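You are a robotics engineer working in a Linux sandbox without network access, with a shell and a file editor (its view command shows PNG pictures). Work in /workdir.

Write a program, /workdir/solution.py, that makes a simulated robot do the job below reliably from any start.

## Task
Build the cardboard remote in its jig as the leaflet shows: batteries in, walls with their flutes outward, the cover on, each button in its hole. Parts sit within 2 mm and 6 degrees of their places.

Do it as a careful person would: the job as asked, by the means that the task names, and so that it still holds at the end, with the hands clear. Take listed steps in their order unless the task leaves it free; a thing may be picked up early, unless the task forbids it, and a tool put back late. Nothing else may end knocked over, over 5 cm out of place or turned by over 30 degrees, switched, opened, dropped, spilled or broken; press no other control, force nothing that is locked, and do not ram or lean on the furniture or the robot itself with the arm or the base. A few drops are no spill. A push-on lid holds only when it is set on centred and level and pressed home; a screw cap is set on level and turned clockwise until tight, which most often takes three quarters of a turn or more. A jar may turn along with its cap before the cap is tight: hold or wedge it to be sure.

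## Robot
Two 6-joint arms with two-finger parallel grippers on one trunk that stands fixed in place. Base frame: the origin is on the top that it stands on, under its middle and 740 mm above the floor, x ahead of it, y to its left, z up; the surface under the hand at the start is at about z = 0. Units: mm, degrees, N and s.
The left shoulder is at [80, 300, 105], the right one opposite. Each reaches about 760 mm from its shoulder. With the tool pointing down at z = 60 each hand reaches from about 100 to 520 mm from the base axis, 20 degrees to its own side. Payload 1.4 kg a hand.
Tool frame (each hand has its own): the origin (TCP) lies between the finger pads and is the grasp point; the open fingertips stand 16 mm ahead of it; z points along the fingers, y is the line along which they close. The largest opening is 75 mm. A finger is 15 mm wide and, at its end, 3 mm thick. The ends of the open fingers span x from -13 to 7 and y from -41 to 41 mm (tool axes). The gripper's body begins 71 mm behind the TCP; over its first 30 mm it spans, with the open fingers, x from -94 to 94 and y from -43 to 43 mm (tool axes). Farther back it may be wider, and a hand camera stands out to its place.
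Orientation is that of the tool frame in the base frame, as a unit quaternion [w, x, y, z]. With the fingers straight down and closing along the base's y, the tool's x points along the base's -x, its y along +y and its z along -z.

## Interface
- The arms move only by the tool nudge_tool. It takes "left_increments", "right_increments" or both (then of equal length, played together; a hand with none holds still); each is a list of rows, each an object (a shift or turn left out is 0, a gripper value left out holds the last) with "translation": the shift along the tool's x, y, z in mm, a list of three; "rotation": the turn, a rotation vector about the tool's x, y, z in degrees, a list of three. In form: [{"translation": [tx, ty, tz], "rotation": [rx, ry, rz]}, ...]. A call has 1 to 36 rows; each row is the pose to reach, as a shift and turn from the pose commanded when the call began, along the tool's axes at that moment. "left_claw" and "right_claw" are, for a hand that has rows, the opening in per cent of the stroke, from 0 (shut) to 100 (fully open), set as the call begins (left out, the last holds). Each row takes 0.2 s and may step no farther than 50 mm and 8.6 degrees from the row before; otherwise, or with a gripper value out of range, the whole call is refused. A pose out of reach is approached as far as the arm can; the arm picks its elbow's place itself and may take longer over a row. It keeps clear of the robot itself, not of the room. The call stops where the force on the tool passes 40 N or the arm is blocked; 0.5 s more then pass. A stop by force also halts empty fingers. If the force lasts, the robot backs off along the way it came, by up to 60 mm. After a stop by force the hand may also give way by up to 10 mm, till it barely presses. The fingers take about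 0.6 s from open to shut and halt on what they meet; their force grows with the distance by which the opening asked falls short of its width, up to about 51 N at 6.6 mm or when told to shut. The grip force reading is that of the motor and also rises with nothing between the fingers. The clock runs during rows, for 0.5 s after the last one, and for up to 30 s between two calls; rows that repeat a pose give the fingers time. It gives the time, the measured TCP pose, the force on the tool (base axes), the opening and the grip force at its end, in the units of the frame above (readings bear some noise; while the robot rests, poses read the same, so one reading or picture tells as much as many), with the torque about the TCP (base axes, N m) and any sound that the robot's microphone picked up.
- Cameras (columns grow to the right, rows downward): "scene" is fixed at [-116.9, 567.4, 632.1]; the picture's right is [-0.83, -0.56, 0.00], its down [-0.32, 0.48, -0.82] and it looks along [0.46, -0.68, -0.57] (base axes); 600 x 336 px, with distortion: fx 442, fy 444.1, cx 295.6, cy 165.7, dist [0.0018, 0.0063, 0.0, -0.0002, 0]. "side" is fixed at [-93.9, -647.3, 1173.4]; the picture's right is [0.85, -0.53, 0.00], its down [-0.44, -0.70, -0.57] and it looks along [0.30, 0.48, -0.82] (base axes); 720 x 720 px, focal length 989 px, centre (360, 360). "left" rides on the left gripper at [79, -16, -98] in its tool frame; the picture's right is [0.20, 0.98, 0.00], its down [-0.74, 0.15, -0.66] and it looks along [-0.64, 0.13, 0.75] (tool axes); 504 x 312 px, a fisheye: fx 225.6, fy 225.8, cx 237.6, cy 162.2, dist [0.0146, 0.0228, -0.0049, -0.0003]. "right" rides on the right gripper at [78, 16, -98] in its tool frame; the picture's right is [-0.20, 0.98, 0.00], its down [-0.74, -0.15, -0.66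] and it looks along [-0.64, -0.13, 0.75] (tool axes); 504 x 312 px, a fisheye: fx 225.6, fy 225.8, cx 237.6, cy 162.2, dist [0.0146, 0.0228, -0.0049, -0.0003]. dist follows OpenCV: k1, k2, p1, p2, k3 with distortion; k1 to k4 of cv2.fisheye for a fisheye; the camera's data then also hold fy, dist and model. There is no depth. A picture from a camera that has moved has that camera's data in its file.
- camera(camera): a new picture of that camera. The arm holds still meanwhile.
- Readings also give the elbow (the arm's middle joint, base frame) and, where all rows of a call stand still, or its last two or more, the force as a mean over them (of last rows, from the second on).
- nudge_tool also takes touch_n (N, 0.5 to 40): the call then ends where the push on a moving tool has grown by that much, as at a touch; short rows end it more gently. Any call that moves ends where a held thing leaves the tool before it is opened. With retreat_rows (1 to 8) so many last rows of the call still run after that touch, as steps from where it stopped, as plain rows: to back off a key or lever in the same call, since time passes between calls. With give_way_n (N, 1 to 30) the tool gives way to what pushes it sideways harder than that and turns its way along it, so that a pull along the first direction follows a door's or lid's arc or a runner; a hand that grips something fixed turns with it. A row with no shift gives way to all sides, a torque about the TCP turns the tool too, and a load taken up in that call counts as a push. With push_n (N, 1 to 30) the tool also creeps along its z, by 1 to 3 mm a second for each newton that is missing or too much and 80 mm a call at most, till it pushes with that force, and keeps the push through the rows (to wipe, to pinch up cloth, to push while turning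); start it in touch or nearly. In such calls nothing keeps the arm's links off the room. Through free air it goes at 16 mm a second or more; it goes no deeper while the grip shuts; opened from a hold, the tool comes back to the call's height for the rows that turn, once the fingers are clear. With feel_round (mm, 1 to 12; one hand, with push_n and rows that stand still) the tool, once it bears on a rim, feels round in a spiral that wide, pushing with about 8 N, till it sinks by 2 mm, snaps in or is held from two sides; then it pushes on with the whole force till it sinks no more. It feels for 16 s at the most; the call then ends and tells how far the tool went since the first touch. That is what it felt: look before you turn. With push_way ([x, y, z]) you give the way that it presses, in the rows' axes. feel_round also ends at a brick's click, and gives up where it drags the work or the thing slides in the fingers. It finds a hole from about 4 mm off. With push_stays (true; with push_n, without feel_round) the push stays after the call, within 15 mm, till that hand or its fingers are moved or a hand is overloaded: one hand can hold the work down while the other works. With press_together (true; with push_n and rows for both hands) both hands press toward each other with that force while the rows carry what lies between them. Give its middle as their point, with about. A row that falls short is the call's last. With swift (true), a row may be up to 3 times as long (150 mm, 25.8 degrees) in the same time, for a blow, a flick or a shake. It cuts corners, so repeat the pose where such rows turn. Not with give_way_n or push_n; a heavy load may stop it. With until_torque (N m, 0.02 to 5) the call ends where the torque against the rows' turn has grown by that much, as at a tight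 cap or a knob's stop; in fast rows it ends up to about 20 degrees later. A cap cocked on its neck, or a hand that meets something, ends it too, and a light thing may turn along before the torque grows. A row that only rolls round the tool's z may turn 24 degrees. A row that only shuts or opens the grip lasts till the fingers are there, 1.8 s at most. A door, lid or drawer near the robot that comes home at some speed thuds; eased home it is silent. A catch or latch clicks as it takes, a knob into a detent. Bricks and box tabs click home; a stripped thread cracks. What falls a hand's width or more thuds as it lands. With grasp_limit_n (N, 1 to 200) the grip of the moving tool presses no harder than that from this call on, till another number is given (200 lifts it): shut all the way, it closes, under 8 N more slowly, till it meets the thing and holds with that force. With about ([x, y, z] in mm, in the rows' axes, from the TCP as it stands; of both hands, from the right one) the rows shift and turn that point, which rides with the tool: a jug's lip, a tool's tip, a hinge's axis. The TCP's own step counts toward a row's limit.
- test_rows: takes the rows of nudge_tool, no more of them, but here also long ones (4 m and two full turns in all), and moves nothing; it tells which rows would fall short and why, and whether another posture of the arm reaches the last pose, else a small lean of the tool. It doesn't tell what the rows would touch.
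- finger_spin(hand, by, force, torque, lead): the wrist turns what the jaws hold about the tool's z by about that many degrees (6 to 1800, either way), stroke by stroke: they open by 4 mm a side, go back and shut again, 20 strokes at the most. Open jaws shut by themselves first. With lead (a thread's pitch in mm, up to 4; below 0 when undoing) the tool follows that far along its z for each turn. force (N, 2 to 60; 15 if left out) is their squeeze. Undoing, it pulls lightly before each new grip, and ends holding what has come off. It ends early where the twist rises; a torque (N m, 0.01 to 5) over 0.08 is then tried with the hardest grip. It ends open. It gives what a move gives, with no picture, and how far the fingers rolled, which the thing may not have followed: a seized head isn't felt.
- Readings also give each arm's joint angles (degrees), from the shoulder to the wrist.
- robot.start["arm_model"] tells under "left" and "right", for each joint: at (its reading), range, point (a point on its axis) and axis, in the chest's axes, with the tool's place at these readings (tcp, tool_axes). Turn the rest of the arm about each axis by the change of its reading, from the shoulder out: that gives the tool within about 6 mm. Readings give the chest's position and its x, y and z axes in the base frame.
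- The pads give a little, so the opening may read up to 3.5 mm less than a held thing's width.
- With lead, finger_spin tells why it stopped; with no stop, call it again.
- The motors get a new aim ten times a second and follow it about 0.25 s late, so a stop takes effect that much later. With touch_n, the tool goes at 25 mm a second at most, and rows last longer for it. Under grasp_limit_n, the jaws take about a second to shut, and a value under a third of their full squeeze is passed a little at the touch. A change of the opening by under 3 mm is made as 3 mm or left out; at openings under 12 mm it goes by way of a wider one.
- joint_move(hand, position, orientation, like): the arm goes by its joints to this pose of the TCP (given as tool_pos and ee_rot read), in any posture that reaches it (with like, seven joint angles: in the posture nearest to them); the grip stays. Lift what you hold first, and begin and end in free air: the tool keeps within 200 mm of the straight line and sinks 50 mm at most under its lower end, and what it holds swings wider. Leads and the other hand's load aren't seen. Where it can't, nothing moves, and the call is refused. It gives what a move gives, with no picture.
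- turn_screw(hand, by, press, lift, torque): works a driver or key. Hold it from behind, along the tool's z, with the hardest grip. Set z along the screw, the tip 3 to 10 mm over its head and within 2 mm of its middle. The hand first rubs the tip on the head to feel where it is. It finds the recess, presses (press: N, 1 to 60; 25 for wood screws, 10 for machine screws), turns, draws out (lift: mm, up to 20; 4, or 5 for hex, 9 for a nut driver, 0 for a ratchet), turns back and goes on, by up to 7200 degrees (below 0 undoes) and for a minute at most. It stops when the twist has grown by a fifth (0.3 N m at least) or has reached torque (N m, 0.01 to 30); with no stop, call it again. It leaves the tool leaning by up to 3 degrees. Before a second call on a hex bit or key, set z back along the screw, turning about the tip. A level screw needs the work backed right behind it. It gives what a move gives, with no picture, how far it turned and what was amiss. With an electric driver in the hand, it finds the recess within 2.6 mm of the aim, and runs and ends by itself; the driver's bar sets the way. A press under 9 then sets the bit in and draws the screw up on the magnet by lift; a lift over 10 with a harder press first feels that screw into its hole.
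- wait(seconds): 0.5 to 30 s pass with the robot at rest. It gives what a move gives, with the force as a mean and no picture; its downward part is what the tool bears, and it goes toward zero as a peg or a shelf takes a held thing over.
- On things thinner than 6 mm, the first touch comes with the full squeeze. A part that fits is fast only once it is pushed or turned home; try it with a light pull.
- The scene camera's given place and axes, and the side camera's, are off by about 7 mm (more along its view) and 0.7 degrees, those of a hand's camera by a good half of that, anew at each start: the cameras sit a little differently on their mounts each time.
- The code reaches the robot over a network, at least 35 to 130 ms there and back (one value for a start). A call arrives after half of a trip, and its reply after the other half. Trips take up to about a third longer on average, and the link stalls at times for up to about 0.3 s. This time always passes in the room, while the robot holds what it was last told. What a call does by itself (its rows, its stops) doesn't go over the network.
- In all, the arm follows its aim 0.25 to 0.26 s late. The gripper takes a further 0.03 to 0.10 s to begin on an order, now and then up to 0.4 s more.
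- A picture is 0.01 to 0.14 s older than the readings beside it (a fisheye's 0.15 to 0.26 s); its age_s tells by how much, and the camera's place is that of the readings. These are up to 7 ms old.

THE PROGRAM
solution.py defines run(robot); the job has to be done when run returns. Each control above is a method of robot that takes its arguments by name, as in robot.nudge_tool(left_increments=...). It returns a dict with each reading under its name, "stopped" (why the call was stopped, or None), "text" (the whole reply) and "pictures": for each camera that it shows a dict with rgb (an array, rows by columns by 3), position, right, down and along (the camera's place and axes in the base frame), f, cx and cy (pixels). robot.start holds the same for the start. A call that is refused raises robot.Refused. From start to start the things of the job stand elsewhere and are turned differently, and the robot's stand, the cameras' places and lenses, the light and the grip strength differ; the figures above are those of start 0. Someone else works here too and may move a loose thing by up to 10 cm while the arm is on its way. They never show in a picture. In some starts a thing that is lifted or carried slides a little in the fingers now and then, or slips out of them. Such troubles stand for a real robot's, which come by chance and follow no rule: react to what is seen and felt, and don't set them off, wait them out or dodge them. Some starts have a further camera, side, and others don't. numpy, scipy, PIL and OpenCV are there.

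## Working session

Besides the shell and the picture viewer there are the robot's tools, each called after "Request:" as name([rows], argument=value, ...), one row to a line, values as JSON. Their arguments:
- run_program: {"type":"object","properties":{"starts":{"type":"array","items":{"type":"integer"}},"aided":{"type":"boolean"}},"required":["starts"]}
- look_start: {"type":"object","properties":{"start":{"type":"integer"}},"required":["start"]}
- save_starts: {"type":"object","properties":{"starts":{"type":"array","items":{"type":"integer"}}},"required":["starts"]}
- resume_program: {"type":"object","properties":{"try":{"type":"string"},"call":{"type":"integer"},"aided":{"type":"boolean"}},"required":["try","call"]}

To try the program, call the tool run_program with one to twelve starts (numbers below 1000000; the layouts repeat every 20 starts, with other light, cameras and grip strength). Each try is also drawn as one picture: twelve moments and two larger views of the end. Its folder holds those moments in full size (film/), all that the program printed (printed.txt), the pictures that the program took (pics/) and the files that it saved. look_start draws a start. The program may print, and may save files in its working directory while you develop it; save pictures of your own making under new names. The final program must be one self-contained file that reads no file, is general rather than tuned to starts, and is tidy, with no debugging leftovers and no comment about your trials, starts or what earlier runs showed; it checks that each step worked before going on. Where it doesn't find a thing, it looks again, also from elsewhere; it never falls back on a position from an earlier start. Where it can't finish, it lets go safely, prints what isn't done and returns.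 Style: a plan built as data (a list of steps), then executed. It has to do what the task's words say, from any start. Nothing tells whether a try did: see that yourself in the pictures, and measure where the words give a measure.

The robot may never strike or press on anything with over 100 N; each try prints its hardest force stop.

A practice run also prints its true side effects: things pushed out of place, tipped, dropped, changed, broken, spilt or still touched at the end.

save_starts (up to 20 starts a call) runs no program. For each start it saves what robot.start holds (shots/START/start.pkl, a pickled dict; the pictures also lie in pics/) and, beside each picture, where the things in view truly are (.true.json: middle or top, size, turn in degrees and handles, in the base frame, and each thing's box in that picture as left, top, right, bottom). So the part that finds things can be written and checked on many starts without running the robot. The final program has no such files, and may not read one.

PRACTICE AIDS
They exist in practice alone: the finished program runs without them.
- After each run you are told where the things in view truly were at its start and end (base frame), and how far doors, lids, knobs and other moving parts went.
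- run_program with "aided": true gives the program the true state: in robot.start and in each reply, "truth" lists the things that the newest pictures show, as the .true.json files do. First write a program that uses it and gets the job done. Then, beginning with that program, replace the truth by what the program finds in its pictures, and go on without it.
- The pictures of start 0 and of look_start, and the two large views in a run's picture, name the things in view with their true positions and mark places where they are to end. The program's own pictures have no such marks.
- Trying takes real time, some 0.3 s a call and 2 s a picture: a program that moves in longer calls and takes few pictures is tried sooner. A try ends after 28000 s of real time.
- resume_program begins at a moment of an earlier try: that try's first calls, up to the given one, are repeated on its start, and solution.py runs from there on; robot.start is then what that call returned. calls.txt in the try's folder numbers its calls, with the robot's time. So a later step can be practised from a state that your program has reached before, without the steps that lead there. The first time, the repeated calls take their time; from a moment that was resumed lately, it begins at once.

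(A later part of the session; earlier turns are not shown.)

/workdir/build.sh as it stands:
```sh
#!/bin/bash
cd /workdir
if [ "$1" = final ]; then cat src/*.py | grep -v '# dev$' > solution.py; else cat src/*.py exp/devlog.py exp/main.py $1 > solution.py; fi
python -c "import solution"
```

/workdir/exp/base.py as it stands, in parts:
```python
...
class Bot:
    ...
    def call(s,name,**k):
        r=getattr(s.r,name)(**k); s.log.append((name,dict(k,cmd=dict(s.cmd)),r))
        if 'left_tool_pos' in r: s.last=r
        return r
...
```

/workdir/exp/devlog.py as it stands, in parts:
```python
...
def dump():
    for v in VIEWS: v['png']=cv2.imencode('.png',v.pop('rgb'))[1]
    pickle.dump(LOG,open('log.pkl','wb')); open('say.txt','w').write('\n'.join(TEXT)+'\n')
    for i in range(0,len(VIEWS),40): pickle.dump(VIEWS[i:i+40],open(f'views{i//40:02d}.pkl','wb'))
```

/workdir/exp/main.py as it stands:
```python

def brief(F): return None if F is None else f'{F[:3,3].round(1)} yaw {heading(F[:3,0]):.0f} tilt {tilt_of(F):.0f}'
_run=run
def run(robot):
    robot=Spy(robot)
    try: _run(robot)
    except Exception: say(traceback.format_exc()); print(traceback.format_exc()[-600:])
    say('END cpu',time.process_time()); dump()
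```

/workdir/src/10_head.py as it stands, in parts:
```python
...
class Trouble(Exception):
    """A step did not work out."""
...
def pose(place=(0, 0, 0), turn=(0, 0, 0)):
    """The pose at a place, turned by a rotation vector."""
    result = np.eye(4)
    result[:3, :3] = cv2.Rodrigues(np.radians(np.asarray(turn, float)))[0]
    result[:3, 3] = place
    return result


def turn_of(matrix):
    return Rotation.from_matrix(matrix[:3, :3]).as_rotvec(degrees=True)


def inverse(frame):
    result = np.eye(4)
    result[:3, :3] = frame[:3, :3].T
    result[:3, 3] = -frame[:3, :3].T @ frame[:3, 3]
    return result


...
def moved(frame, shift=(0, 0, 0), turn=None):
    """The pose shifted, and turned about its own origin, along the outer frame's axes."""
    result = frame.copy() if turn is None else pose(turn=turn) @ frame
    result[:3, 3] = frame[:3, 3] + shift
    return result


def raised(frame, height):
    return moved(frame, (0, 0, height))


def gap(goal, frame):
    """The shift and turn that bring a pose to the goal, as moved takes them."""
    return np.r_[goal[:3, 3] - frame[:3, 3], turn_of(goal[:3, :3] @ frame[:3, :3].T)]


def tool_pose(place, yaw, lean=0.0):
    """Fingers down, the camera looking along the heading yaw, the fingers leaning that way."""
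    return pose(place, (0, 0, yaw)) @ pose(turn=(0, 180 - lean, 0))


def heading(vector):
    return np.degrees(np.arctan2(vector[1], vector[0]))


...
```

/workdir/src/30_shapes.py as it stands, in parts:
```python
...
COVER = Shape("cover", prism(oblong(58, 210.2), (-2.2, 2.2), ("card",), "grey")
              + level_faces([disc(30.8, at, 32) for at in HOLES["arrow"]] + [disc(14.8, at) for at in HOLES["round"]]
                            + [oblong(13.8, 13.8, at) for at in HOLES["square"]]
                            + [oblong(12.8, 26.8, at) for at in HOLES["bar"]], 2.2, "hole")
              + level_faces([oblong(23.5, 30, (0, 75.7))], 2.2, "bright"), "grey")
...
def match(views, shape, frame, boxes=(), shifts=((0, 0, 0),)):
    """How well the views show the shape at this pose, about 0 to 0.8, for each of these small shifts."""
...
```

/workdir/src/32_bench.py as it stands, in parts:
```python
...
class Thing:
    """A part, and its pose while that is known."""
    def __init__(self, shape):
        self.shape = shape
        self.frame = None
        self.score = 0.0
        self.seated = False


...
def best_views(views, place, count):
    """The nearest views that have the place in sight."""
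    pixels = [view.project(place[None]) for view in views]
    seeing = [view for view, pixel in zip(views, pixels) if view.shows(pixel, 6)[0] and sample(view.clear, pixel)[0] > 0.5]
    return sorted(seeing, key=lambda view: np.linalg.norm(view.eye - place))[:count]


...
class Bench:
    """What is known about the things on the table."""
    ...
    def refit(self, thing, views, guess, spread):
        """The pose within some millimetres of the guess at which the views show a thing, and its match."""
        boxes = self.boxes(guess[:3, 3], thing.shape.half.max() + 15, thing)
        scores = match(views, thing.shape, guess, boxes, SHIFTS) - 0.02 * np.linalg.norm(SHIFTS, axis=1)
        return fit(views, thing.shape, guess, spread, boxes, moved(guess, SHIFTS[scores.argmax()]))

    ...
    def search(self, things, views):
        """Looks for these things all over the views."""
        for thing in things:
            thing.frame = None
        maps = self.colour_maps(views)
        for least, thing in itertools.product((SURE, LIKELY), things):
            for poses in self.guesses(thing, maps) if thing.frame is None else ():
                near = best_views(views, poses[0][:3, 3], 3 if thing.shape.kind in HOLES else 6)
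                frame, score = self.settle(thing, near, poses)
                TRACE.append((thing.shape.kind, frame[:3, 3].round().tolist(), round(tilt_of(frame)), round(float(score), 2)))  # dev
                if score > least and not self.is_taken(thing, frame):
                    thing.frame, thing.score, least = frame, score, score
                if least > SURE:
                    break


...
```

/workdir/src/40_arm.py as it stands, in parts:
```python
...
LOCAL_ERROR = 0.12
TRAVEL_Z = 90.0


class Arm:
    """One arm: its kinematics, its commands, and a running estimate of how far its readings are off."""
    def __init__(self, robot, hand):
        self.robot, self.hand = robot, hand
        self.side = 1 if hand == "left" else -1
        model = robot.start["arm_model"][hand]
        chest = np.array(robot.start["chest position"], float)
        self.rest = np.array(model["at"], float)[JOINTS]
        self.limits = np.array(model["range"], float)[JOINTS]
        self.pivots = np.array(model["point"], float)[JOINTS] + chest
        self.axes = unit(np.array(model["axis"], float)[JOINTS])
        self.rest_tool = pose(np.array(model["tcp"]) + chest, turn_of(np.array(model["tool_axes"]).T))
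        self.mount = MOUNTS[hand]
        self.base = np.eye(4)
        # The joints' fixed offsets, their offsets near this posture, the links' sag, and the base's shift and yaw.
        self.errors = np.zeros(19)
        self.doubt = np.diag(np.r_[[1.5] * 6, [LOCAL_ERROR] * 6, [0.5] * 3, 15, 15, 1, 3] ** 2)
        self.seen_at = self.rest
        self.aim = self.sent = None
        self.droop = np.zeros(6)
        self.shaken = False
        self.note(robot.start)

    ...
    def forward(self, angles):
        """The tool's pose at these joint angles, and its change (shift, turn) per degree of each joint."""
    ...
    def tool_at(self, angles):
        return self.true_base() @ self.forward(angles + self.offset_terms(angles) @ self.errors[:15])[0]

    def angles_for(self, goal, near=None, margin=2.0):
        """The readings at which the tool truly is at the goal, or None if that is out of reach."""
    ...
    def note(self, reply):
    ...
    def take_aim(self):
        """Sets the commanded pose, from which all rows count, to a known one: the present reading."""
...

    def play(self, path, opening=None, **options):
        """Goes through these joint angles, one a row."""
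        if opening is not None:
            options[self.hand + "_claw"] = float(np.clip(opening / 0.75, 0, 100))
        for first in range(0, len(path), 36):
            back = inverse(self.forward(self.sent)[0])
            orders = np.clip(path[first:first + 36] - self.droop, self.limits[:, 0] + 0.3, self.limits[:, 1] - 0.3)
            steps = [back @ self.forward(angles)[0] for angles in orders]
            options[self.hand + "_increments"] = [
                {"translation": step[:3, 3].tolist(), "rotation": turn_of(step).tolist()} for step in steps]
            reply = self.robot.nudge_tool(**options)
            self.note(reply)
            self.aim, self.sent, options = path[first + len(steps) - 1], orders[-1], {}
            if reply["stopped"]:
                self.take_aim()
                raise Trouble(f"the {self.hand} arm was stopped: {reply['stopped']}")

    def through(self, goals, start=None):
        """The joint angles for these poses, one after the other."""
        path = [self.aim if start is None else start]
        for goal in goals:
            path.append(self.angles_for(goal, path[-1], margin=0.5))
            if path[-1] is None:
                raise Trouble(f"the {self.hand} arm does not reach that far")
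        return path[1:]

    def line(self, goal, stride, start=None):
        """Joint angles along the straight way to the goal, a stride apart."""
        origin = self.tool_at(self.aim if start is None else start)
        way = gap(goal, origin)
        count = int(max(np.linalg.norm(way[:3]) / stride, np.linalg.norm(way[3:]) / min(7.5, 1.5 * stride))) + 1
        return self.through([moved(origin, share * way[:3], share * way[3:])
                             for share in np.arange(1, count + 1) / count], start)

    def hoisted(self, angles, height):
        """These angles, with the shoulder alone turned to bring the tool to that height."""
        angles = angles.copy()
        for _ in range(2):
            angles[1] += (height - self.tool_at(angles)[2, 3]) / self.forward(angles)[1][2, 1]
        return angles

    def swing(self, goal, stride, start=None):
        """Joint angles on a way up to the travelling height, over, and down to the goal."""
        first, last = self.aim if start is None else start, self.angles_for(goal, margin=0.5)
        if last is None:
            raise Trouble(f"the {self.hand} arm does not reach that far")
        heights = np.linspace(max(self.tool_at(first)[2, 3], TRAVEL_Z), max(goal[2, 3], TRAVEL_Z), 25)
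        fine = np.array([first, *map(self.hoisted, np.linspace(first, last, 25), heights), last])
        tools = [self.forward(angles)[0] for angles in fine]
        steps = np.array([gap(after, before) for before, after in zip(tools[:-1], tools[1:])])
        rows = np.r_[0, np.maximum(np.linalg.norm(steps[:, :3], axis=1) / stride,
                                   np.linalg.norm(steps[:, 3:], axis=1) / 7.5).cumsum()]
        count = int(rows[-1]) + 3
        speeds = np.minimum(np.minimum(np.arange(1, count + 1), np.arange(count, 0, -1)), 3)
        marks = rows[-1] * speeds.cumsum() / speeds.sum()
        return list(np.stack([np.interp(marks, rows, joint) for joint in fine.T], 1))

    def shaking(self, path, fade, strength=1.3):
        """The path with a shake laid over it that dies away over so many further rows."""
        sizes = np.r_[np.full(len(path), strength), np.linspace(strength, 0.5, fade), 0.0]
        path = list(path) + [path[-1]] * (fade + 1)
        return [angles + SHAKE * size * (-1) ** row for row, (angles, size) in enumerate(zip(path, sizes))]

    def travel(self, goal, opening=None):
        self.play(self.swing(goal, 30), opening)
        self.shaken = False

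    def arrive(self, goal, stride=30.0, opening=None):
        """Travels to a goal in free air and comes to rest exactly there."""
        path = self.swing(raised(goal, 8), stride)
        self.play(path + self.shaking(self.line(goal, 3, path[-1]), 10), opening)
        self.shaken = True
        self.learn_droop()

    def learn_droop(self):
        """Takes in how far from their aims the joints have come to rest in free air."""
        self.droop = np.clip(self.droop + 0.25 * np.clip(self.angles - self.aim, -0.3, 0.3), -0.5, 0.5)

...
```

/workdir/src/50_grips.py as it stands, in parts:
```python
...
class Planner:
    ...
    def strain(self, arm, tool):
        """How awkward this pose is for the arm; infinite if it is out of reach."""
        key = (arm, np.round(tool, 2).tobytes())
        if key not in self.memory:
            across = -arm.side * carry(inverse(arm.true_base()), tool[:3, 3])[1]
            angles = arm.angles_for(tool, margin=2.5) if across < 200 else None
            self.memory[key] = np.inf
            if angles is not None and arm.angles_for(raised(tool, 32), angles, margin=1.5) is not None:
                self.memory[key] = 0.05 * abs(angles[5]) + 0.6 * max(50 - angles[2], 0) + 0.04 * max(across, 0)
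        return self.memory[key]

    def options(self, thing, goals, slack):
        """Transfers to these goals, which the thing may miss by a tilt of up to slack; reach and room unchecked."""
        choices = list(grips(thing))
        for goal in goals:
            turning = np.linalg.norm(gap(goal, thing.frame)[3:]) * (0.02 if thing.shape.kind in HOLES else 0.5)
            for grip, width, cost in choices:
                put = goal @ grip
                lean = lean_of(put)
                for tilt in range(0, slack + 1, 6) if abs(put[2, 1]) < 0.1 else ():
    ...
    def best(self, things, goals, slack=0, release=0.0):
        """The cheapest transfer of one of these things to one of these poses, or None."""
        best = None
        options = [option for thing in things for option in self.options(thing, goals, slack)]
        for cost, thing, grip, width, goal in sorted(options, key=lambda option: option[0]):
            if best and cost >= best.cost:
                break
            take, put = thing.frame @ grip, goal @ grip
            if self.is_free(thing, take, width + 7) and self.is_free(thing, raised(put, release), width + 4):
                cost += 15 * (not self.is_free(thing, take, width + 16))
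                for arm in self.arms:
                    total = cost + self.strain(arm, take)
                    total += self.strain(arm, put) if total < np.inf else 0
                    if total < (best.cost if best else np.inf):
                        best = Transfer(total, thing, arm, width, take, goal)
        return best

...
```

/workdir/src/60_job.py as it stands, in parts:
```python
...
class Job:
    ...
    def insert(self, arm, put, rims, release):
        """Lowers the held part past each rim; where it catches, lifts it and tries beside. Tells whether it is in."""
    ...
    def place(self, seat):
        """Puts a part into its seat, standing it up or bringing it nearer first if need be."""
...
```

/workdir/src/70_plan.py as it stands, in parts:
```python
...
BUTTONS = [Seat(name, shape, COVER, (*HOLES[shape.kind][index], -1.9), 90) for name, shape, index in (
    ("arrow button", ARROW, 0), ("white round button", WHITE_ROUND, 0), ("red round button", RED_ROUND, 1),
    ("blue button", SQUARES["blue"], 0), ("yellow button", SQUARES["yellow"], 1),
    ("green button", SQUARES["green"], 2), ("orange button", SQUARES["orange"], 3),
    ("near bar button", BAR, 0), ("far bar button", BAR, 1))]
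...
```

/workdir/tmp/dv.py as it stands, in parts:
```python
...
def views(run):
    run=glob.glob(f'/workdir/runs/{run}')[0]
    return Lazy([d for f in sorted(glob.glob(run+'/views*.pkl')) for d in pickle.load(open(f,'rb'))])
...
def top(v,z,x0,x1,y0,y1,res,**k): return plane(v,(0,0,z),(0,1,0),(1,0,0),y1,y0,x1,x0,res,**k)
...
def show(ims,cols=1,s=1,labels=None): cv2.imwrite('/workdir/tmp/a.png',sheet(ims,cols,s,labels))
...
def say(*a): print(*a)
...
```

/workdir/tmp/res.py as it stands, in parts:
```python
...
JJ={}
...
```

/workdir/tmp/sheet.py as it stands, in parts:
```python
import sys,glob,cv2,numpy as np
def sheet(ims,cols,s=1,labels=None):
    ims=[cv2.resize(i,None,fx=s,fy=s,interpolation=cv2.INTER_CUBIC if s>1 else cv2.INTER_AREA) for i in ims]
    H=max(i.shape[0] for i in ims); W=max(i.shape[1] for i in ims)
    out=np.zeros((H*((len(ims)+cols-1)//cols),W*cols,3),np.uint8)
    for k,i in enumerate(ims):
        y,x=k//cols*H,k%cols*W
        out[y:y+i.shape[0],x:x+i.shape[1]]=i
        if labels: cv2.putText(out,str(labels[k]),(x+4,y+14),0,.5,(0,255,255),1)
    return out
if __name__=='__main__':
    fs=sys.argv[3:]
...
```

```bash
cd /workdir/tmp && cat > t33.py <<'E'
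from dv import *
import re
rows=[]
for R in ('102','103','107','108','110','114','118'):
    V=views('012_start'+R); S=open(f'/workdir/runs/012_start{R}/say.txt').read().split('\n')
    for l in S:
        if ' shut ' in l:
            i=int(re.match(r'\[\d+ v(\d+)',l).group(1)); a,b=V.D[i-1],V.D[i]
            rows.append(np.r_[int(R),a['hand']=='left',a['angles'][1:3],(a['angles']-a['aim'])[1:4],(b['angles']-a['angles'])[:4],gap(b['tool'],a['tool'])[:3]])
X=np.array(rows)
for lo,hi in ((0,60),(60,80),(80,100),(100,120),(120,170)):
    m=(X[:,3]>lo)&(X[:,3]<=hi); print(lo,hi,m.sum(),np.sqrt((X[m,4:]**2).mean(0)))
print(X[np.abs(X[:,7:11]).max(1)>0.3])
E
python t33.py
```

```text
0 60 15 [0.26 0.51 0.41 0.05 0.08 0.31 0.28 0.46 0.54 1.14]
60 80 10 [0.2  0.29 0.24 0.07 0.1  0.21 0.21 0.43 0.25 0.7 ]
80 100 21 [0.11 0.14 0.16 0.06 0.04 0.09 0.12 0.24 0.24 0.25]
100 120 47 [0.09 0.12 0.17 0.07 0.06 0.07 0.08 0.18 0.13 0.1 ]
120 170 33 [0.12 0.13 0.15 0.07 0.07 0.05 0.07 0.22 0.16 0.09]
[[102.     1.    48.41  55.17   0.38  -0.87   0.78   0.05  -0.18   0.35  -0.65   0.85  -1.11  -0.45]
 [107.     1.    30.11  86.14   0.02   0.15  -0.05  -0.     0.05  -0.14   0.41  -0.69   0.85   0.26]
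 [107.     1.    42.23  65.88  -0.2    0.13  -0.08  -0.06  -0.16   0.33  -0.27  -0.04   0.03  -0.02]
 [107.     1.    55.09  46.78   0.49   0.38  -0.23  -0.08   0.07  -0.41   0.34   0.17   0.15   1.48]
 [107.     1.    49.98  55.38   0.2    0.56  -0.72  -0.01  -0.12   0.74  -0.47  -0.93   1.01  -2.64]
 [107.     1.    49.7   55.56   0.28   0.07  -0.32   0.04  -0.03  -0.27   0.31  -0.12   0.27   1.57]
 [107.     1.    49.36  55.17   0.21  -0.76   0.11  -0.01  -0.09   0.57  -0.33  -0.26   0.49  -2.24]
 [118.     1.    49.59  55.88  -0.05   0.56  -0.62   0.01   0.     0.33   0.22  -1.1    1.2   -1.52]
 [118.     1.    44.98  60.86  -0.33   0.56  -0.6    0.09   0.17  -0.48   0.52  -0.27   0.35   0.93]]
```

```bash
cd /workdir && cat > exp/e5.py <<'E'

def run(robot):
    rng=np.random.default_rng(1); out=[]
    S1=np.array([0.6,1.2,-1.1,0.9,0.8,0.8]); S2=np.array([0.6,0.7,-1.3,0.9,0.8,0.8]); S3=np.array([0.6,1.0,1.0,-0.9,0.8,0.8])
    VAR=[(S1,1.3,0.5),(S1,1.3,0.15),(S1,0.8,0.3),(S1,0.55,0.25),(S2,1.0,0.3),(S3,0.8,0.3)]
    arm=Arm(robot,'left'); arm.take_aim()
    for (x,y,lean) in ((520,100,15),(480,140,0),(420,160,0),(330,200,0)):
        goal=tool_pose((x,y,90),-20,lean); arm.arrive(goal); arm.arrive(goal); arm.arrive(goal)
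        for rep in range(6):
            for k,(S,a,b) in enumerate(VAR):
                g=moved(goal,rng.normal(0,2,3)); path=arm.line(g,1.0)
                sizes=np.r_[np.full(len(path),a),np.linspace(a,b,8),0]; path=path+[path[-1]]*9
                arm.play([q+S*s*(-1)**i for i,(q,s) in enumerate(zip(path,sizes))]); e1=gap(arm.tool,g); q1=arm.angles-arm.aim
                arm.play([arm.aim]); out.append((x,k,arm.angles[2],e1,gap(arm.tool,g),q1,arm.angles-arm.aim))
    pickle.dump(out,open('probe.pkl','wb'))
E
./build.sh exp/e5.py
```

```text
(no output)
```

Request:
run_program(starts=[118,102], aided=true)

```text
start 118: the program crashed; ended at 1 s after 1 calls; force stops 0; side effects: none; picture: runs/014_start118/film.png
truly, at the start (base frame, mm): long wall middle [449.0, 330.0, 21.0], turned 90.0 degrees; long wall middle [384.0, 330.0, 21.0], turned -90.0 degrees; short wall middle [304.0, 345.0, 21.0], turned 0.0 degrees; short wall middle [304.0, 405.0, 21.0], turned 180.0 degrees; battery middle [324.0, 265.0, 16.0], turned -130.0 degrees; battery middle [276.0, 265.0, 16.0], turned -130.0 degrees; keypad cover middle [454.0, -140.0, 20.0], turned -90.0 degrees; round button middle [325.0, 41.0, 18.0], turned -138.0 degrees; round button middle [295.0, 88.0, 18.0], turned 175.0 degrees; arrow button middle [315.0, -252.0, 18.0], turned 140.0 degrees; square button middle [313.0, -89.0, 18.0], turned 26.0 degrees; square button middle [348.0, -80.0, 18.0], turned -159.0 degrees; square button middle [362.0, -111.0, 18.0], turned 150.0 degrees; square button middle [533.0, -149.0, 7.0], turned 88.0 degrees; bar button middle [300.0, 147.0, 18.0], turned 71.0 degrees; bar button middle [303.0, -17.0, 18.0], turned 21.0 degrees
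truly, at the end (base frame, mm): long wall middle [449.0, 330.0, 21.0], turned 90.0 degrees; long wall middle [384.0, 330.0, 21.0], turned -90.0 degrees; short wall middle [304.0, 345.0, 21.0], turned 0.0 degrees; short wall middle [304.0, 405.0, 21.0], turned 180.0 degrees; battery middle [324.0, 265.0, 16.0], turned -130.0 degrees; battery middle [276.0, 265.0, 16.0], turned -130.0 degrees; keypad cover middle [454.0, -140.0, 20.0], turned -90.0 degrees; round button middle [325.0, 41.0, 18.0], turned -138.0 degrees; round button middle [295.0, 88.0, 18.0], turned 175.0 degrees; arrow button middle [315.0, -252.0, 18.0], turned 140.0 degrees; square button middle [313.0, -89.0, 18.0], turned 26.0 degrees; square button middle [348.0, -80.0, 18.0], turned -159.0 degrees; square button middle [362.0, -111.0, 18.0], turned 150.0 degrees; square button middle [533.0, -149.0, 7.0], turned 88.0 degrees; bar button middle [300.0, 147.0, 18.0], turned 71.0 degrees; bar button middle [303.0, -17.0, 18.0], turned 21.0 degrees
Traceback (most recent call last):
  File "solution.py", line 1664, in run
    goal=tool_pose((x,y,90),-20,lean); arm.arrive(goal); arm.arrive(goal); arm.arrive(goal)
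                                       ~~~~~~~~~~^^^^^^
  File "solution.py", line 1047, in arrive
    path = self.swing(raised(goal, 8), stride)
  File "solution.py", line 1023, in swing
    raise Trouble(f"the {self.hand} arm does not reach that far")
<run_path>.Trouble: the left arm does not reach that far

start 102: the program crashed; ended at 1 s after 1 calls; force stops 0; side effects: none; picture: runs/014_start102/film.png
truly, at the start (base frame, mm): long wall middle [449.0, 280.0, 21.0], turned 90.0 degrees; long wall middle [384.0, 280.0, 21.0], turned -90.0 degrees; short wall middle [304.0, 295.0, 21.0], turned 0.0 degrees; short wall middle [304.0, 355.0, 21.0], turned 180.0 degrees; battery middle [324.0, 215.0, 16.0], turned -138.0 degrees; battery middle [276.0, 215.0, 16.0], turned -138.0 degrees; keypad cover middle [454.0, -190.0, 20.0], turned -90.0 degrees; round button middle [335.0, 108.0, 18.0], turned -85.0 degrees; round button middle [350.0, -206.0, 18.0], turned 68.0 degrees; arrow button middle [384.0, -155.0, 18.0], turned -140.0 degrees; square button middle [518.0, -185.0, 18.0], turned 122.0 degrees; square button middle [325.0, 146.0, 18.0], turned -82.0 degrees; square button middle [393.0, -235.0, 18.0], turned 32.0 degrees; square button middle [321.0, -45.0, 18.0], turned 61.0 degrees; bar button middle [359.0, -298.0, 18.0], turned 10.0 degrees; bar button middle [330.0, 53.0, 18.0], turned 52.0 degrees
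truly, at the end (base frame, mm): long wall middle [449.0, 280.0, 21.0], turned 90.0 degrees; long wall middle [384.0, 280.0, 21.0], turned -90.0 degrees; short wall middle [304.0, 295.0, 21.0], turned 0.0 degrees; short wall middle [304.0, 355.0, 21.0], turned 180.0 degrees; battery middle [324.0, 215.0, 16.0], turned -138.0 degrees; battery middle [276.0, 215.0, 16.0], turned -138.0 degrees; keypad cover middle [454.0, -190.0, 20.0], turned -90.0 degrees; round button middle [335.0, 108.0, 18.0], turned -85.0 degrees; round button middle [350.0, -206.0, 18.0], turned 68.0 degrees; arrow button middle [384.0, -155.0, 18.0], turned -140.0 degrees; square button middle [518.0, -185.0, 18.0], turned 122.0 degrees; square button middle [325.0, 146.0, 18.0], turned -82.0 degrees; square button middle [393.0, -235.0, 18.0], turned 32.0 degrees; square button middle [321.0, -45.0, 18.0], turned 61.0 degrees; bar button middle [359.0, -298.0, 18.0], turned 10.0 degrees; bar button middle [330.0, 53.0, 18.0], turned 52.0 degrees
Traceback (most recent call last):
  File "solution.py", line 1664, in run
    goal=tool_pose((x,y,90),-20,lean); arm.arrive(goal); arm.arrive(goal); arm.arrive(goal)
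                                       ~~~~~~~~~~^^^^^^
  File "solution.py", line 1047, in arrive
    path = self.swing(raised(goal, 8), stride)
  File "solution.py", line 1023, in swing
    raise Trouble(f"the {self.hand} arm does not reach that far")
<run_path>.Trouble: the left arm does not reach that far
```

```bash
cd /workdir && python - <<'E'
s=open('exp/e5.py').read()
s=s.replace("for (x,y,lean) in ((520,100,15),(480,140,0),(420,160,0),(330,200,0)):","for x,q in enumerate(([35,48,45,70,90,-20],[35,43,56,68,90,-20],[35,33,72,68,90,-20],[35,15,100,62,90,-20])):").replace("goal=tool_pose((x,y,90),-20,lean);","goal=arm.forward(np.array(q,float))[0];")
open('exp/e5.py','w').write(s)
E
./build.sh exp/e5.py; cd tmp; python - <<'E'
from dv import *
class R: Refused=Exception
r=R(); r.start=pickle.load(open('/workdir/shots/0/start.pkl','rb')); a=Arm(r,'left'); a.aim=a.angles
for q in ([35,48,45,70,90,-20],[35,43,56,68,90,-20],[35,33,72,68,90,-20],[35,15,100,62,90,-20]):
    g=a.forward(np.array(q,float))[0]; print(g[:3,3],len(a.swing(raised(g,8),30)))
E
```

```text
[473.76  28.61  86.99] 12
[449.58  45.54  75.7 ] 12
[399.63  80.51  77.54] 10
[320.02 136.25  68.84] 10
```

Request:
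run_program(starts=[118], aided=true)

```text
start 118: the program ran to its end; ended at 644 s after 301 calls; force stops 0; side effects: none; picture: runs/015_start118/film.png
truly, at the start (base frame, mm): long wall middle [449.0, 330.0, 21.0], turned 90.0 degrees; long wall middle [384.0, 330.0, 21.0], turned -90.0 degrees; short wall middle [304.0, 345.0, 21.0], turned 0.0 degrees; short wall middle [304.0, 405.0, 21.0], turned 180.0 degrees; battery middle [324.0, 265.0, 16.0], turned -130.0 degrees; battery middle [276.0, 265.0, 16.0], turned -130.0 degrees; keypad cover middle [454.0, -140.0, 20.0], turned -90.0 degrees; round button middle [325.0, 41.0, 18.0], turned -138.0 degrees; round button middle [295.0, 88.0, 18.0], turned 175.0 degrees; arrow button middle [315.0, -252.0, 18.0], turned 140.0 degrees; square button middle [313.0, -89.0, 18.0], turned 26.0 degrees; square button middle [348.0, -80.0, 18.0], turned -159.0 degrees; square button middle [362.0, -111.0, 18.0], turned 150.0 degrees; square button middle [533.0, -149.0, 7.0], turned 88.0 degrees; bar button middle [300.0, 147.0, 18.0], turned 71.0 degrees; bar button middle [303.0, -17.0, 18.0], turned 21.0 degrees
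truly, at the end (base frame, mm): long wall middle [449.0, 330.0, 21.0], turned 90.0 degrees; long wall middle [384.0, 330.0, 21.0], turned -90.0 degrees; short wall middle [304.0, 345.0, 21.0], turned 0.0 degrees; short wall middle [304.0, 405.0, 21.0], turned 180.0 degrees; battery middle [324.0, 265.0, 16.0], turned -130.0 degrees; battery middle [276.0, 265.0, 16.0], turned -130.0 degrees; keypad cover middle [454.0, -140.0, 20.0], turned -90.0 degrees; round button middle [325.0, 41.0, 18.0], turned -138.0 degrees; round button middle [295.0, 88.0, 18.0], turned 175.0 degrees; arrow button middle [315.0, -252.0, 18.0], turned 140.0 degrees; square button middle [313.0, -89.0, 18.0], turned 26.0 degrees; square button middle [348.0, -80.0, 18.0], turned -159.0 degrees; square button middle [362.0, -111.0, 18.0], turned 150.0 degrees; square button middle [533.0, -149.0, 7.0], turned 88.0 degrees; bar button middle [300.0, 147.0, 18.0], turned 71.0 degrees; bar button middle [303.0, -17.0, 18.0], turned 21.0 degrees
```

```bash
cd /workdir; python - <<'E'
import pickle,numpy as np
np.set_printoptions(precision=2,suppress=True,linewidth=200)
D=pickle.load(open('runs/015_start118/probe.pkl','rb'))
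for x in range(4):
    for k in range(6):
        d=[r for r in D if r[0]==x and r[1]==k]; e1=np.array([r[3][:3] for r in d]); e2=np.array([r[4][:3] for r in d]); q=np.array([r[6] for r in d])
        print(round(d[0][2]),k,'end',np.sqrt((e1**2).mean(0)),'later',np.sqrt((e2**2).mean(0)),'change',np.sqrt(((e2-e1)**2).mean(0)),'q',np.sqrt((q**2).mean(0)))
E
```

```text
45 0 end [1.05 0.71 1.51] later [1.17 0.84 1.73] change [0.26 0.26 0.26] q [0.12 0.3  0.59 0.26 0.07 0.16]
48 1 end [1.23 0.77 3.53] later [1.01 0.73 3.49] change [0.58 0.27 0.75] q [0.08 0.18 0.9  0.51 0.09 0.13]
46 2 end [0.57 0.51 1.2 ] later [0.54 0.46 1.2 ] change [0.11 0.18 0.1 ] q [0.06 0.12 0.29 0.24 0.05 0.1 ]
45 3 end [0.95 0.87 3.15] later [0.96 0.8  3.08] change [0.14 0.29 0.11] q [0.1  0.36 0.54 0.26 0.05 0.13]
46 4 end [0.57 0.53 2.67] later [0.57 0.51 2.64] change [0.25 0.25 0.11] q [0.06 0.28 0.45 0.28 0.12 0.12]
45 5 end [0.79 0.93 1.98] later [0.74 0.89 1.88] change [0.11 0.16 0.15] q [0.06 0.34 0.74 0.39 0.03 0.08]
55 0 end [1.   0.39 2.11] later [0.98 0.58 2.07] change [0.3  0.3  0.06] q [0.06 0.11 0.45 0.18 0.14 0.11]
56 1 end [0.63 0.61 1.49] later [0.62 0.63 1.5 ] change [0.06 0.06 0.11] q [0.04 0.3  0.46 0.29 0.11 0.08]
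56 2 end [0.76 0.66 1.88] later [0.68 0.7  1.9 ] change [0.25 0.31 0.19] q [0.1  0.31 0.24 0.12 0.07 0.12]
55 3 end [0.79 0.77 1.86] later [0.77 0.78 1.83] change [0.04 0.06 0.08] q [0.09 0.39 0.46 0.24 0.09 0.17]
56 4 end [0.75 0.39 2.96] later [0.76 0.42 2.99] change [0.08 0.06 0.04] q [0.07 0.45 0.36 0.21 0.06 0.1 ]
59 5 end [0.96 0.84 3.73] later [0.92 0.87 3.69] change [0.06 0.07 0.11] q [0.09 0.45 0.63 0.4  0.05 0.12]
73 0 end [0.61 0.88 1.42] later [0.58 0.74 1.35] change [0.11 0.22 0.11] q [0.08 0.18 0.23 0.17 0.07 0.11]
71 1 end [0.69 0.96 1.04] later [0.67 1.03 1.03] change [0.09 0.17 0.06] q [0.09 0.19 0.42 0.2  0.09 0.1 ]
72 2 end [0.6  0.77 1.65] later [0.56 0.73 1.61] change [0.13 0.15 0.11] q [0.12 0.27 0.1  0.13 0.04 0.1 ]
72 3 end [0.69 0.63 1.88] later [0.67 0.57 1.9 ] change [0.06 0.17 0.04] q [0.12 0.45 0.28 0.17 0.09 0.17]
72 4 end [0.55 0.59 3.1 ] later [0.49 0.52 3.09] change [0.09 0.17 0.06] q [0.07 0.48 0.17 0.11 0.09 0.09]
72 5 end [0.42 0.56 1.56] later [0.41 0.54 1.54] change [0.07 0.07 0.04] q [0.06 0.24 0.24 0.17 0.09 0.11]
100 0 end [0.39 0.36 0.88] later [0.42 0.42 0.87] change [0.08 0.07 0.06] q [0.06 0.12 0.09 0.16 0.08 0.19]
100 1 end [0.64 0.67 0.97] later [0.66 0.69 0.97] change [0.06 0.04 0.  ] q [0.1  0.12 0.18 0.23 0.12 0.16]
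99 2 end [1.23 0.5  0.56] later [1.23 0.5  0.56] change [0.   0.   0.04] q [0.11 0.25 0.26 0.14 0.07 0.21]
101 3 end [1.11 0.87 1.01] later [1.1  0.85 1.02] change [0.09 0.08 0.04] q [0.14 0.38 0.28 0.21 0.09 0.12]
101 4 end [0.83 0.64 1.03] later [0.8  0.61 1.03] change [0.1  0.16 0.06] q [0.11 0.24 0.12 0.15 0.05 0.14]
99 5 end [1.41 0.28 1.  ] later [1.38 0.26 0.98] change [0.13 0.17 0.06] q [0.14 0.25 0.2  0.14 0.09 0.08]
```

```bash
cd /workdir/tmp && cat > t34.py <<'E'
from dv import *
import re
from res import JJ
for R in sys.argv[1:]:
    V=views('012_start'+R); S=open(f'/workdir/runs/012_start{R}/say.txt').read().split('\n'); L=pickle.load(open(f'/workdir/runs/012_start{R}/log.pkl','rb')); J=JJ[int(R)%20]
    cover=Thing(COVER); cover.frame=pose((0,0,32.9)); B=Bench([cover]); seat=None; n=0
    for l in S:
        if 'measure cover' in l: print(re.sub(' +',' ',l))
        if '====' in l:
            if seat: t=Thing(seat.shape); t.frame=cover.frame@pose(seat.place,(0,0,90)); B.things.append(t)
            seat=next((s for s in BUTTONS if s.name in l),None)
        if ' brought ' in l and seat and n<12:
            n+=1; v=V[int(re.match(r'\[\d+ v(\d+)',l).group(1))]
            t=Thing(seat.shape); t.frame=raised(cover.frame@pose(seat.place,(0,0,90)),20); B.things.append(t)
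            F,sc=B.refit(cover,[v],cover.frame,(2,2,0.05,0.05,0.05,1)); B.things.pop()
            T=[np.array(t['centre'])-J for t in L[v.call-1][2]['truth'] if 'cover' in t['name']]
            print(R,seat.name[:10],F[:2,3],round(heading(F[:3,0]),2),round(sc,2),'hole',(F@pose(seat.place))[:2,3]-seat.place[:2],T)
E
python t34.py 107 108 118 102
```

```text
[219 v86 t435] measure cover [-0.46 -0.85 -0.29 0.07 0.31 0.01] 0.72
107 arrow butt [-0.52 -0.82] -0.01 0.69 hole [-0.53 -0.82] [array([ 0., -1., 30.])]
107 white roun [ 0.16 -0.95] 0.04 0.66 hole [ 0.21 -0.95] [array([ 0., -1., 30.])]
107 red round  [-1.27 -1.33] -0.01 0.59 hole [-1.29 -1.34] [array([-1., -1., 30.])]
107 blue butto [-0.87 -1.21] 0.01 0.67 hole [-0.87 -1.21] [array([-1., -1., 30.])]
107 yellow but [-0.45  0.42] 0.02 0.62 hole [-0.45  0.42] [array([-1.,  0., 30.])]
107 green butt [-0.38 -1.2 ] 0.11 0.67 hole [-0.34 -1.22] [array([ 0., -1., 30.])]
107 orange but [ 0.2  -0.76] 0.36 0.65 hole [ 0.33 -0.69] [array([ 0., -1., 30.])]
107 near bar b [-0.59 -0.62] 0.0 0.78 hole [-0.59 -0.63] [array([ 0.,  0., 30.])]
107 far bar bu [-0.38 -0.89] 0.12 0.76 hole [-0.44 -0.87] [array([ 0., -1., 30.])]
107 far bar bu [-2.1  -1.04] 0.34 0.57 hole [-2.28 -0.98] [array([-1., -1., 31.])]
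107 far bar bu [-1.99 -1.59] 0.61 0.24 hole [-2.3  -1.47] [array([-5., -2., 31.])]
107 far bar bu [-3.44 -2.04] -0.01 0.23 hole [-3.43 -2.05] [array([-7., -2., 31.])]
[238 v90 t482] measure cover [ 0.23 -0.27 -0.3 0.22 0.33 0.15] 0.69
108 arrow butt [0.13 0.12] 0.15 0.6 hole [0.26 0.12] [array([ 0.,  0., 30.])]
108 white roun [ 1.01 -0.38] -0.01 0.41 hole [ 1.   -0.38] [array([ 0.,  0., 30.])]
108 red round  [ 0.22 -1.04] -0.1 0.59 hole [ 0.08 -1.06] [array([ 0., -1., 30.])]
108 blue butto [ 0.44 -0.92] -0.13 0.69 hole [ 0.45 -0.9 ] [array([ 1., -1., 30.])]
108 yellow but [ 0.63 -1.98] 0.05 0.66 hole [ 0.63 -1.96] [array([ 1., -2., 30.])]
108 green butt [0.08 0.83] 0.12 0.6 hole [0.12 0.81] [array([ 0.,  1., 30.])]
108 orange but [ 0.43 -0.79] 0.1 0.6 hole [ 0.47 -0.77] [array([ 1., -1., 30.])]
108 near bar b [ 2.25 -0.24] -0.21 0.47 hole [ 2.35 -0.2 ] [array([ 2.,  0., 31.])]
108 far bar bu [0.33 0.39] -0.26 0.5 hole [0.47 0.34] [array([ 0.,  0., 30.])]
[452 v170 t955] measure cover [-0.94 0.57 -0.36 0.08 0.18 -0.03] 0.55
[226 v88 t451] measure cover [ 0.01 -0.21 -0.52 -0. 0.31 0.12] 0.67
118 arrow butt [-0.2  -0.21] 0.18 0.64 hole [-0.04 -0.2 ] [array([ 0.,  0., 30.])]
118 white roun [ 1.06 -0.7 ] 0.05 0.6 hole [ 1.14 -0.71] [array([ 1., -1., 30.])]
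118 red round  [ 0.57 -0.39] 0.12 0.64 hole [ 0.73 -0.37] [array([ 1.,  0., 30.])]
118 blue butto [0.22 0.96] 0.26 0.6 hole [0.22 0.91] [array([ 0.,  1., 30.])]
118 yellow but [0.22 0.73] -0.06 0.62 hole [0.22 0.72] [array([ 0.,  1., 30.])]
118 green butt [-0.37  0.52] 0.3 0.61 hole [-0.26  0.46] [array([ 0.,  1., 30.])]
118 orange but [-0.76  0.22] -0.18 0.53 hole [-0.82  0.19] [array([-1.,  0., 30.])]
118 near bar b [ 0.58 -0.01] 0.15 0.54 hole [ 0.51 -0.03] [array([ 1.,  0., 30.])]
118 far bar bu [ 0.45 -0.09] 0.15 0.55 hole [ 0.37 -0.06] [array([ 1.,  0., 30.])]
[475 v184 t1006] measure cover [ 0.83 -0.22 -0.22 0.08 0.57 0.1 ] 0.62
[495 v193 t1048] measure cover [ 0.9 -0.19 -0.24 0.03 0.87 0.12] 0.59
[217 v83 t444] measure cover [-0.07 -0.02 -0.31 -0.01 0.26 0.05] 0.7
102 arrow butt [-0.03 -0.04] 0.11 0.58 hole [ 0.07 -0.04] [array([ 0.,  0., 30.])]
102 white roun [0.62 0.18] -0.3 0.48 hole [0.2  0.23] [array([ 0.,  1., 30.])]
102 red round  [0.31 0.67] -0.09 0.62 hole [0.18 0.65] [array([ 0.,  1., 30.])]
102 blue butto [-0.13  0.02] -0.19 0.66 hole [-0.13  0.06] [array([ 0.,  0., 30.])]
102 yellow but [0.   0.43] 0.26 0.66 hole [-0.    0.48] [array([ 0.,  1., 30.])]
102 green butt [0.36 0.45] 0.18 0.67 hole [0.42 0.42] [array([ 1.,  0., 30.])]
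102 orange but [ 0.04 -0.01] 0.22 0.6 hole [0.11 0.03] [array([ 0.,  0., 30.])]
102 near bar b [-0.17  0.17] 0.25 0.61 hole [-0.29  0.13] [array([ 0.,  0., 30.])]
102 far bar bu [-0.3  -0.39] -0.34 0.48 hole [-0.13 -0.46] [array([ 0.,  0., 30.])]
[392 v148 t839] measure cover [ 0.44 0.57 -0.44 0.02 -0.24 0.14] 0.64
```

```bash
cd /workdir && grep -h "measure.*battery" runs/012_*/say.txt | sed 's/  */ /g' | cut -c1-100; cd tmp; cat > t35.py <<'E'
from dv import *
import re
V=views('012_start110'); S=open('/workdir/runs/012_start110/say.txt').read().split('\n')
i=int(re.match(r'\[\d+ v(\d+)',[l for l in S if 'measure' in l][0]).group(1))
b=best_views([V[k] for k in range(16)],np.array([0,70,15.]),2)
print([v.eye for v in b],V[i].eye,V[i-1].eye)
show([top(v,z,-35,35,35,110,0.2) for v,z in ((b[0],20),(b[1],20),(V[i-1],20),(V[i],20))],2)
E
python t35.py
```

```text
[82 v29 t161] measure far battery [-0.67 0.94 0.78 -0.36 0.01 0.08] 0.77
[82 v29 t161] measure near battery [-0.4 0.78 1.51 -0.27 0. -0.28] 0.76
[90 v32 t178] measure far battery [-0.67 0.86 0.59 -0.35 0.01 -0.27] 0.76
[90 v32 t178] measure near battery [-0.38 0.63 1.23 -0.42 0. -0.11] 0.76
[82 v29 t156] measure far battery [ 0.49 0.43 0.43 -0.33 0.01 -0.52] 0.74
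[82 v29 t156] measure near battery [ 0.28 1.51 0.63 -0.2 0. -0.63] 0.77
[88 v32 t169] measure far battery [-0.41 0.86 0.58 -0.47 0.01 -0.21] 0.77
[88 v32 t169] measure near battery [-0.13 0.42 1.51 -0.14 0. -0.49] 0.78
[82 v29 t160] measure far battery [-0.18 -0.01 0.79 -0.46 0.01 -0.18] 0.76
[82 v29 t160] measure near battery [-0.01 0.09 1.19 -0.38 0. -0.45] 0.77
[82 v29 t156] measure far battery [-0.25 0.48 0.69 -0.27 0.01 -0.46] 0.76
[82 v29 t156] measure near battery [ 0. 0.76 1.49 -0.31 0. -0.54] 0.76
[82 v29 t156] measure far battery [-0.06 0.27 0.55 -0.41 0.01 -0.36] 0.78
[82 v29 t156] measure near battery [-0.05 0.17 1.46 -0.28 0. -0.63] 0.77
[82 v29 t159] measure far battery [ 0.61 1.01 0.88 -0.32 0.01 -0.25] 0.73
[82 v29 t159] measure near battery [ 0.12 0.39 1.67 -0.34 -0. -0.65] 0.74
[91 v32 t182] measure far battery [ 0.74 0.84 0.29 -0.57 0.01 -0.44] 0.74
[91 v32 t182] measure near battery [ 0.08 0.35 1.4 -0.3 -0.01 -0.43] 0.75
[92 v33 t178] measure far battery [ 0.62 1.09 0.61 -0.55 0.01 -0.09] 0.68
[92 v33 t178] measure near battery [ 0.23 1.44 0.62 -0.37 0. -0.41] 0.7
[array([-132.38,  118.  ,  190.  ]), array([ 90.75, 268.38, 194.18])] [-33.4   90.01 181.36] [-43.02  90.84 182.55]
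```

View /workdir/tmp/a.png

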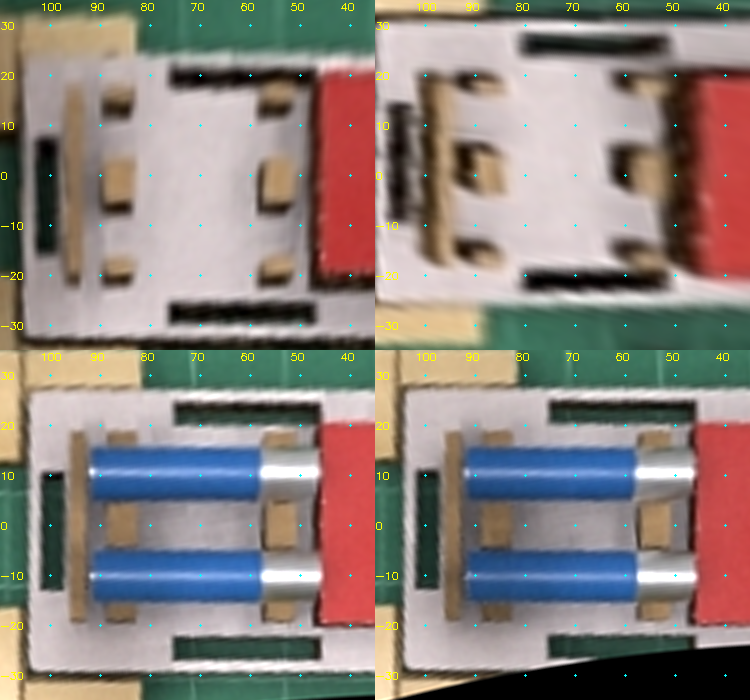

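```bash
cd /workdir && cp -r src src_v1 && python - <<'E'
def sub(f,pairs):
    s=open(f).read()
    for a,b in pairs:
        assert s.count(a)==1,(f,a[:60],s.count(a)); s=s.replace(a,b)
    open(f,'w').write(s)
open('tmp/sub.py','w').write('''def sub(f,pairs):
    f='/workdir/'+f; s=open(f).read()
    for a,b in pairs:
        assert s.count(a)==1,(f,a[:60],s.count(a)); s=s.replace(a,b)
    open(f,'w').write(s)
def between(f,a,b,new):
    f='/workdir/'+f; s=open(f).read(); i=s.index(a); j=s.index(b,i) if b else len(s)
    open(f,'w').write(s[:i]+new+s[j:])
''')
import sys; sys.path.insert(0,'tmp'); from sub import *
between('src/40_arm.py','    def play(','    def through(','''    def rows(self, orders):
        """These joint angles as the rows of a call."""
        back = inverse(self.forward(self.sent)[0])
        steps = [back @ self.forward(angles)[0] for angles in orders]
        return {self.hand + "_increments": [{"translation": step[:3, 3].tolist(), "rotation": turn_of(step).tolist()}
                                            for step in steps]}

    def meets_body(self, path):
        """Whether the arm would meet the robot's body on its way through these joint angles."""
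        if all(angles[2] < FOLDED and np.linalg.norm(self.forward(angles)[0][:2, 3]) > 210 for angles in path):
            return False
        orders = path[::-1 - len(path) // 36][::-1]
        return "body" in self.robot.test_rows(**self.rows(orders))["text"]

    def is_cramped(self, angles):
        """Whether this posture is too near the robot's body to work in."""
        unfolded = np.r_[angles[0], self.rest[1:]]
        return self.meets_body([*np.linspace(self.aim, np.r_[self.aim[0], self.rest[1:]], 4),
                                *np.linspace(unfolded, angles + (0, -1, 3, 0, 0, 0), 8)])

    def play(self, path, opening=None, **options):
        """Goes through these joint angles, one a row."""
        if opening is not None:
            options[self.hand + "_claw"] = float(np.clip(opening / 0.75, 0, 100))
        for first in range(0, len(path), 36):
            orders = np.clip(path[first:first + 36] - self.droop, self.limits[:, 0] + 0.3, self.limits[:, 1] - 0.3)
            reply = self.robot.nudge_tool(**self.rows(orders), **options)
            self.note(reply)
            self.aim, self.sent, options = path[first + len(orders) - 1], orders[-1], {}
            if reply["stopped"] or "out of reach" in reply["text"]:
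                self.take_aim()
                raise Trouble(f"the {self.hand} arm was stopped: {reply['stopped'] or 'out of reach'}")

''')
between('src/40_arm.py','    def swing(','    def shaking(','''    def paced(self, way, stride):
        """Rows along a way given in joint angles: a stride apart, and closer at both ends."""
        tools = [self.forward(angles)[0] for angles in way]
        steps = np.array([gap(after, before) for before, after in zip(tools[:-1], tools[1:])])
        rows = np.r_[0, np.maximum(np.linalg.norm(steps[:, :3], axis=1) / stride,
                                   np.linalg.norm(steps[:, 3:], axis=1) / 7.5).cumsum()]
        count = int(rows[-1]) + 3
        speeds = np.minimum(np.minimum(np.arange(1, count + 1), np.arange(count, 0, -1)), 3)
        marks = rows[-1] * speeds.cumsum() / speeds.sum()
        return list(np.stack([np.interp(marks, rows, joint) for joint in np.transpose(way)], 1))

    def swing(self, goal, stride):
        """Joint angles on a way up to the travelling height, over, and down to the goal."""
        last = self.angles_for(goal, margin=0.5)
        heights = np.linspace(max(self.tool_at(self.aim)[2, 3], TRAVEL_Z), max(goal[2, 3], TRAVEL_Z), 25)
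        for fold in (180, FOLDED, FOLDED - 20) if last is not None else ():
            over = np.minimum(np.linspace(self.aim, last, 25), (180, 180, fold, 180, 180, 180))
            path = self.paced([self.aim, self.hoisted(self.aim, heights[0]), *map(self.hoisted, over, heights),
                               self.hoisted(last, heights[-1]), last], stride)
            if not self.meets_body(path):
                return path
        raise Trouble(f"the {self.hand} arm cannot get there")

''')
sub('src/40_arm.py',[("TRAVEL_Z = 90.0\n","TRAVEL_Z = 90.0\nFOLDED = 122.0  # the elbow's angle beyond which the hand can meet its own arm\n"),
('''np.linspace(strength, 0.5, fade), 0.0]
        path = list(path) + [path[-1]] * (fade + 1)''','''np.linspace(strength, 0.5, fade), 0.0, 0.0]
        path = list(path) + [path[-1]] * (fade + 2)'''),
('''        self.play(self.swing(goal, 30), opening)
        self.shaken = False
''','''        self.play(self.swing(goal, 30), opening)
        self.shaken = False
        if np.abs(self.angles - self.aim).max() > 4:
            self.take_aim()
'''),
('''        self.shaken = True
        self.learn_droop()

    def learn_droop(self):
        """Takes in how far from their aims the joints have come to rest in free air."""
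''','''        self.shaken = True
        if np.abs(self.angles - self.aim).max() > 3:
            self.take_aim()
            raise Trouble(f"the {self.hand} arm did not get to where it was sent")
'''),
('''        self.droop = np.zeros(6)
''','''        self.droop = np.zeros(6)  # how far from their aims the joints come to rest in free air
''')])
sub('src/50_grips.py',[('''            if angles is not None and arm.angles_for(raised(tool, 32), angles, margin=1.5) is not None:
                self.memory[key] = 0.05 * abs(angles[5]) + 0.6 * max(50 - angles[2], 0) + 0.04 * max(across, 0)
        return self.memory[key]
''','''            if angles is not None and arm.angles_for(raised(tool, 32), angles, margin=1.5) is not None:
                self.memory[key] = 0.05 * abs(angles[5]) + max(72 - angles[2], 0) ** 2 / 30 + 0.04 * max(across, 0)
        return self.memory[key]

    def is_cramped(self, arm, tool):
        """Whether the robot's own body is in the way of this pose."""
        angles = arm.angles_for(tool)
        key = (arm, np.round(angles / 2).tobytes())
        if key not in self.memory:
            self.memory[key] = arm.is_near_body(angles) and arm.is_cramped(angles)
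        return self.memory[key]
'''),
('''                for arm in self.arms:
                    total = cost + self.strain(arm, take)
                    total += self.strain(arm, put) if total < np.inf else 0
                    if total < (best.cost if best else np.inf):
''','''                for arm in self.arms:
                    total = cost + self.strain(arm, take) + 30 * thing.failures(arm, take)
                    total += self.strain(arm, put) if total < np.inf else 0
                    if total < (best.cost if best else np.inf) and not any(self.is_cramped(arm, at) for at in (take, put)):
''')])
sub('src/40_arm.py',[('''    def meets_body(self, path):''','''    def is_near_body(self, angles):
        return angles[2] > FOLDED or np.linalg.norm(self.forward(angles)[0][:2, 3]) < 210

    def meets_body(self, path):'''),
("if all(angles[2] < FOLDED and np.linalg.norm(self.forward(angles)[0][:2, 3]) > 210 for angles in path):","if not any(map(self.is_near_body, path)):")])
sub('src/32_bench.py',[('''        self.score = 0.0
        self.seated = False
''','''        self.score = 0.0  # dev
        self.seated = False
        self.failed = []

    def failures(self, arm, take):
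        """How often this arm has failed with it from about this pose."""
        return sum(transfer.arm is arm and np.abs(gap(transfer.take, take)).max() < 14 for transfer in self.failed)
'''),("thing.frame, thing.score, least = frame, score, score","thing.frame, least = frame, score\n                    thing.score = score  # dev")])
E
cd tmp; python - <<'E'
from dv import *
for R in ('102','103','107','108','110','114','118'):
    V=views('012_start'+R); print(R,np.array([np.abs(d['angles']-d['aim']) for d in V.D if not d['shaken']]).max(0),np.array([np.abs(d['angles']-d['aim']) for d in V.D if d['shaken'] and not d['loaded']]).max(0))
E
```

```text
102 [0.44 1.22 1.21 0.64 0.52 0.71] [0.26 0.38 0.87 0.78 0.25 0.24]
103 [0.77 1.19 1.63 0.91 0.59 0.8 ] [0.34 0.46 0.99 0.91 0.38 0.35]
107 [0.67 1.33 1.72 0.88 0.47 0.8 ] [0.29 0.6  1.9  0.91 0.31 0.41]
108 [0.56 1.67 1.61 1.04 0.45 0.76] [0.22 0.48 0.46 0.47 0.23 0.33]
110 [0.64 1.14 1.09 0.68 0.45 0.76] [0.16 0.3  0.72 0.42 0.23 0.2 ]
114 [0.55 1.19 1.36 0.7  0.57 0.76] [0.22 0.81 0.42 0.4  0.51 0.42]
118 [0.54 1.27 1.67 0.93 0.47 0.95] [0.21 0.65 0.82 0.62 0.31 0.4 ]
```

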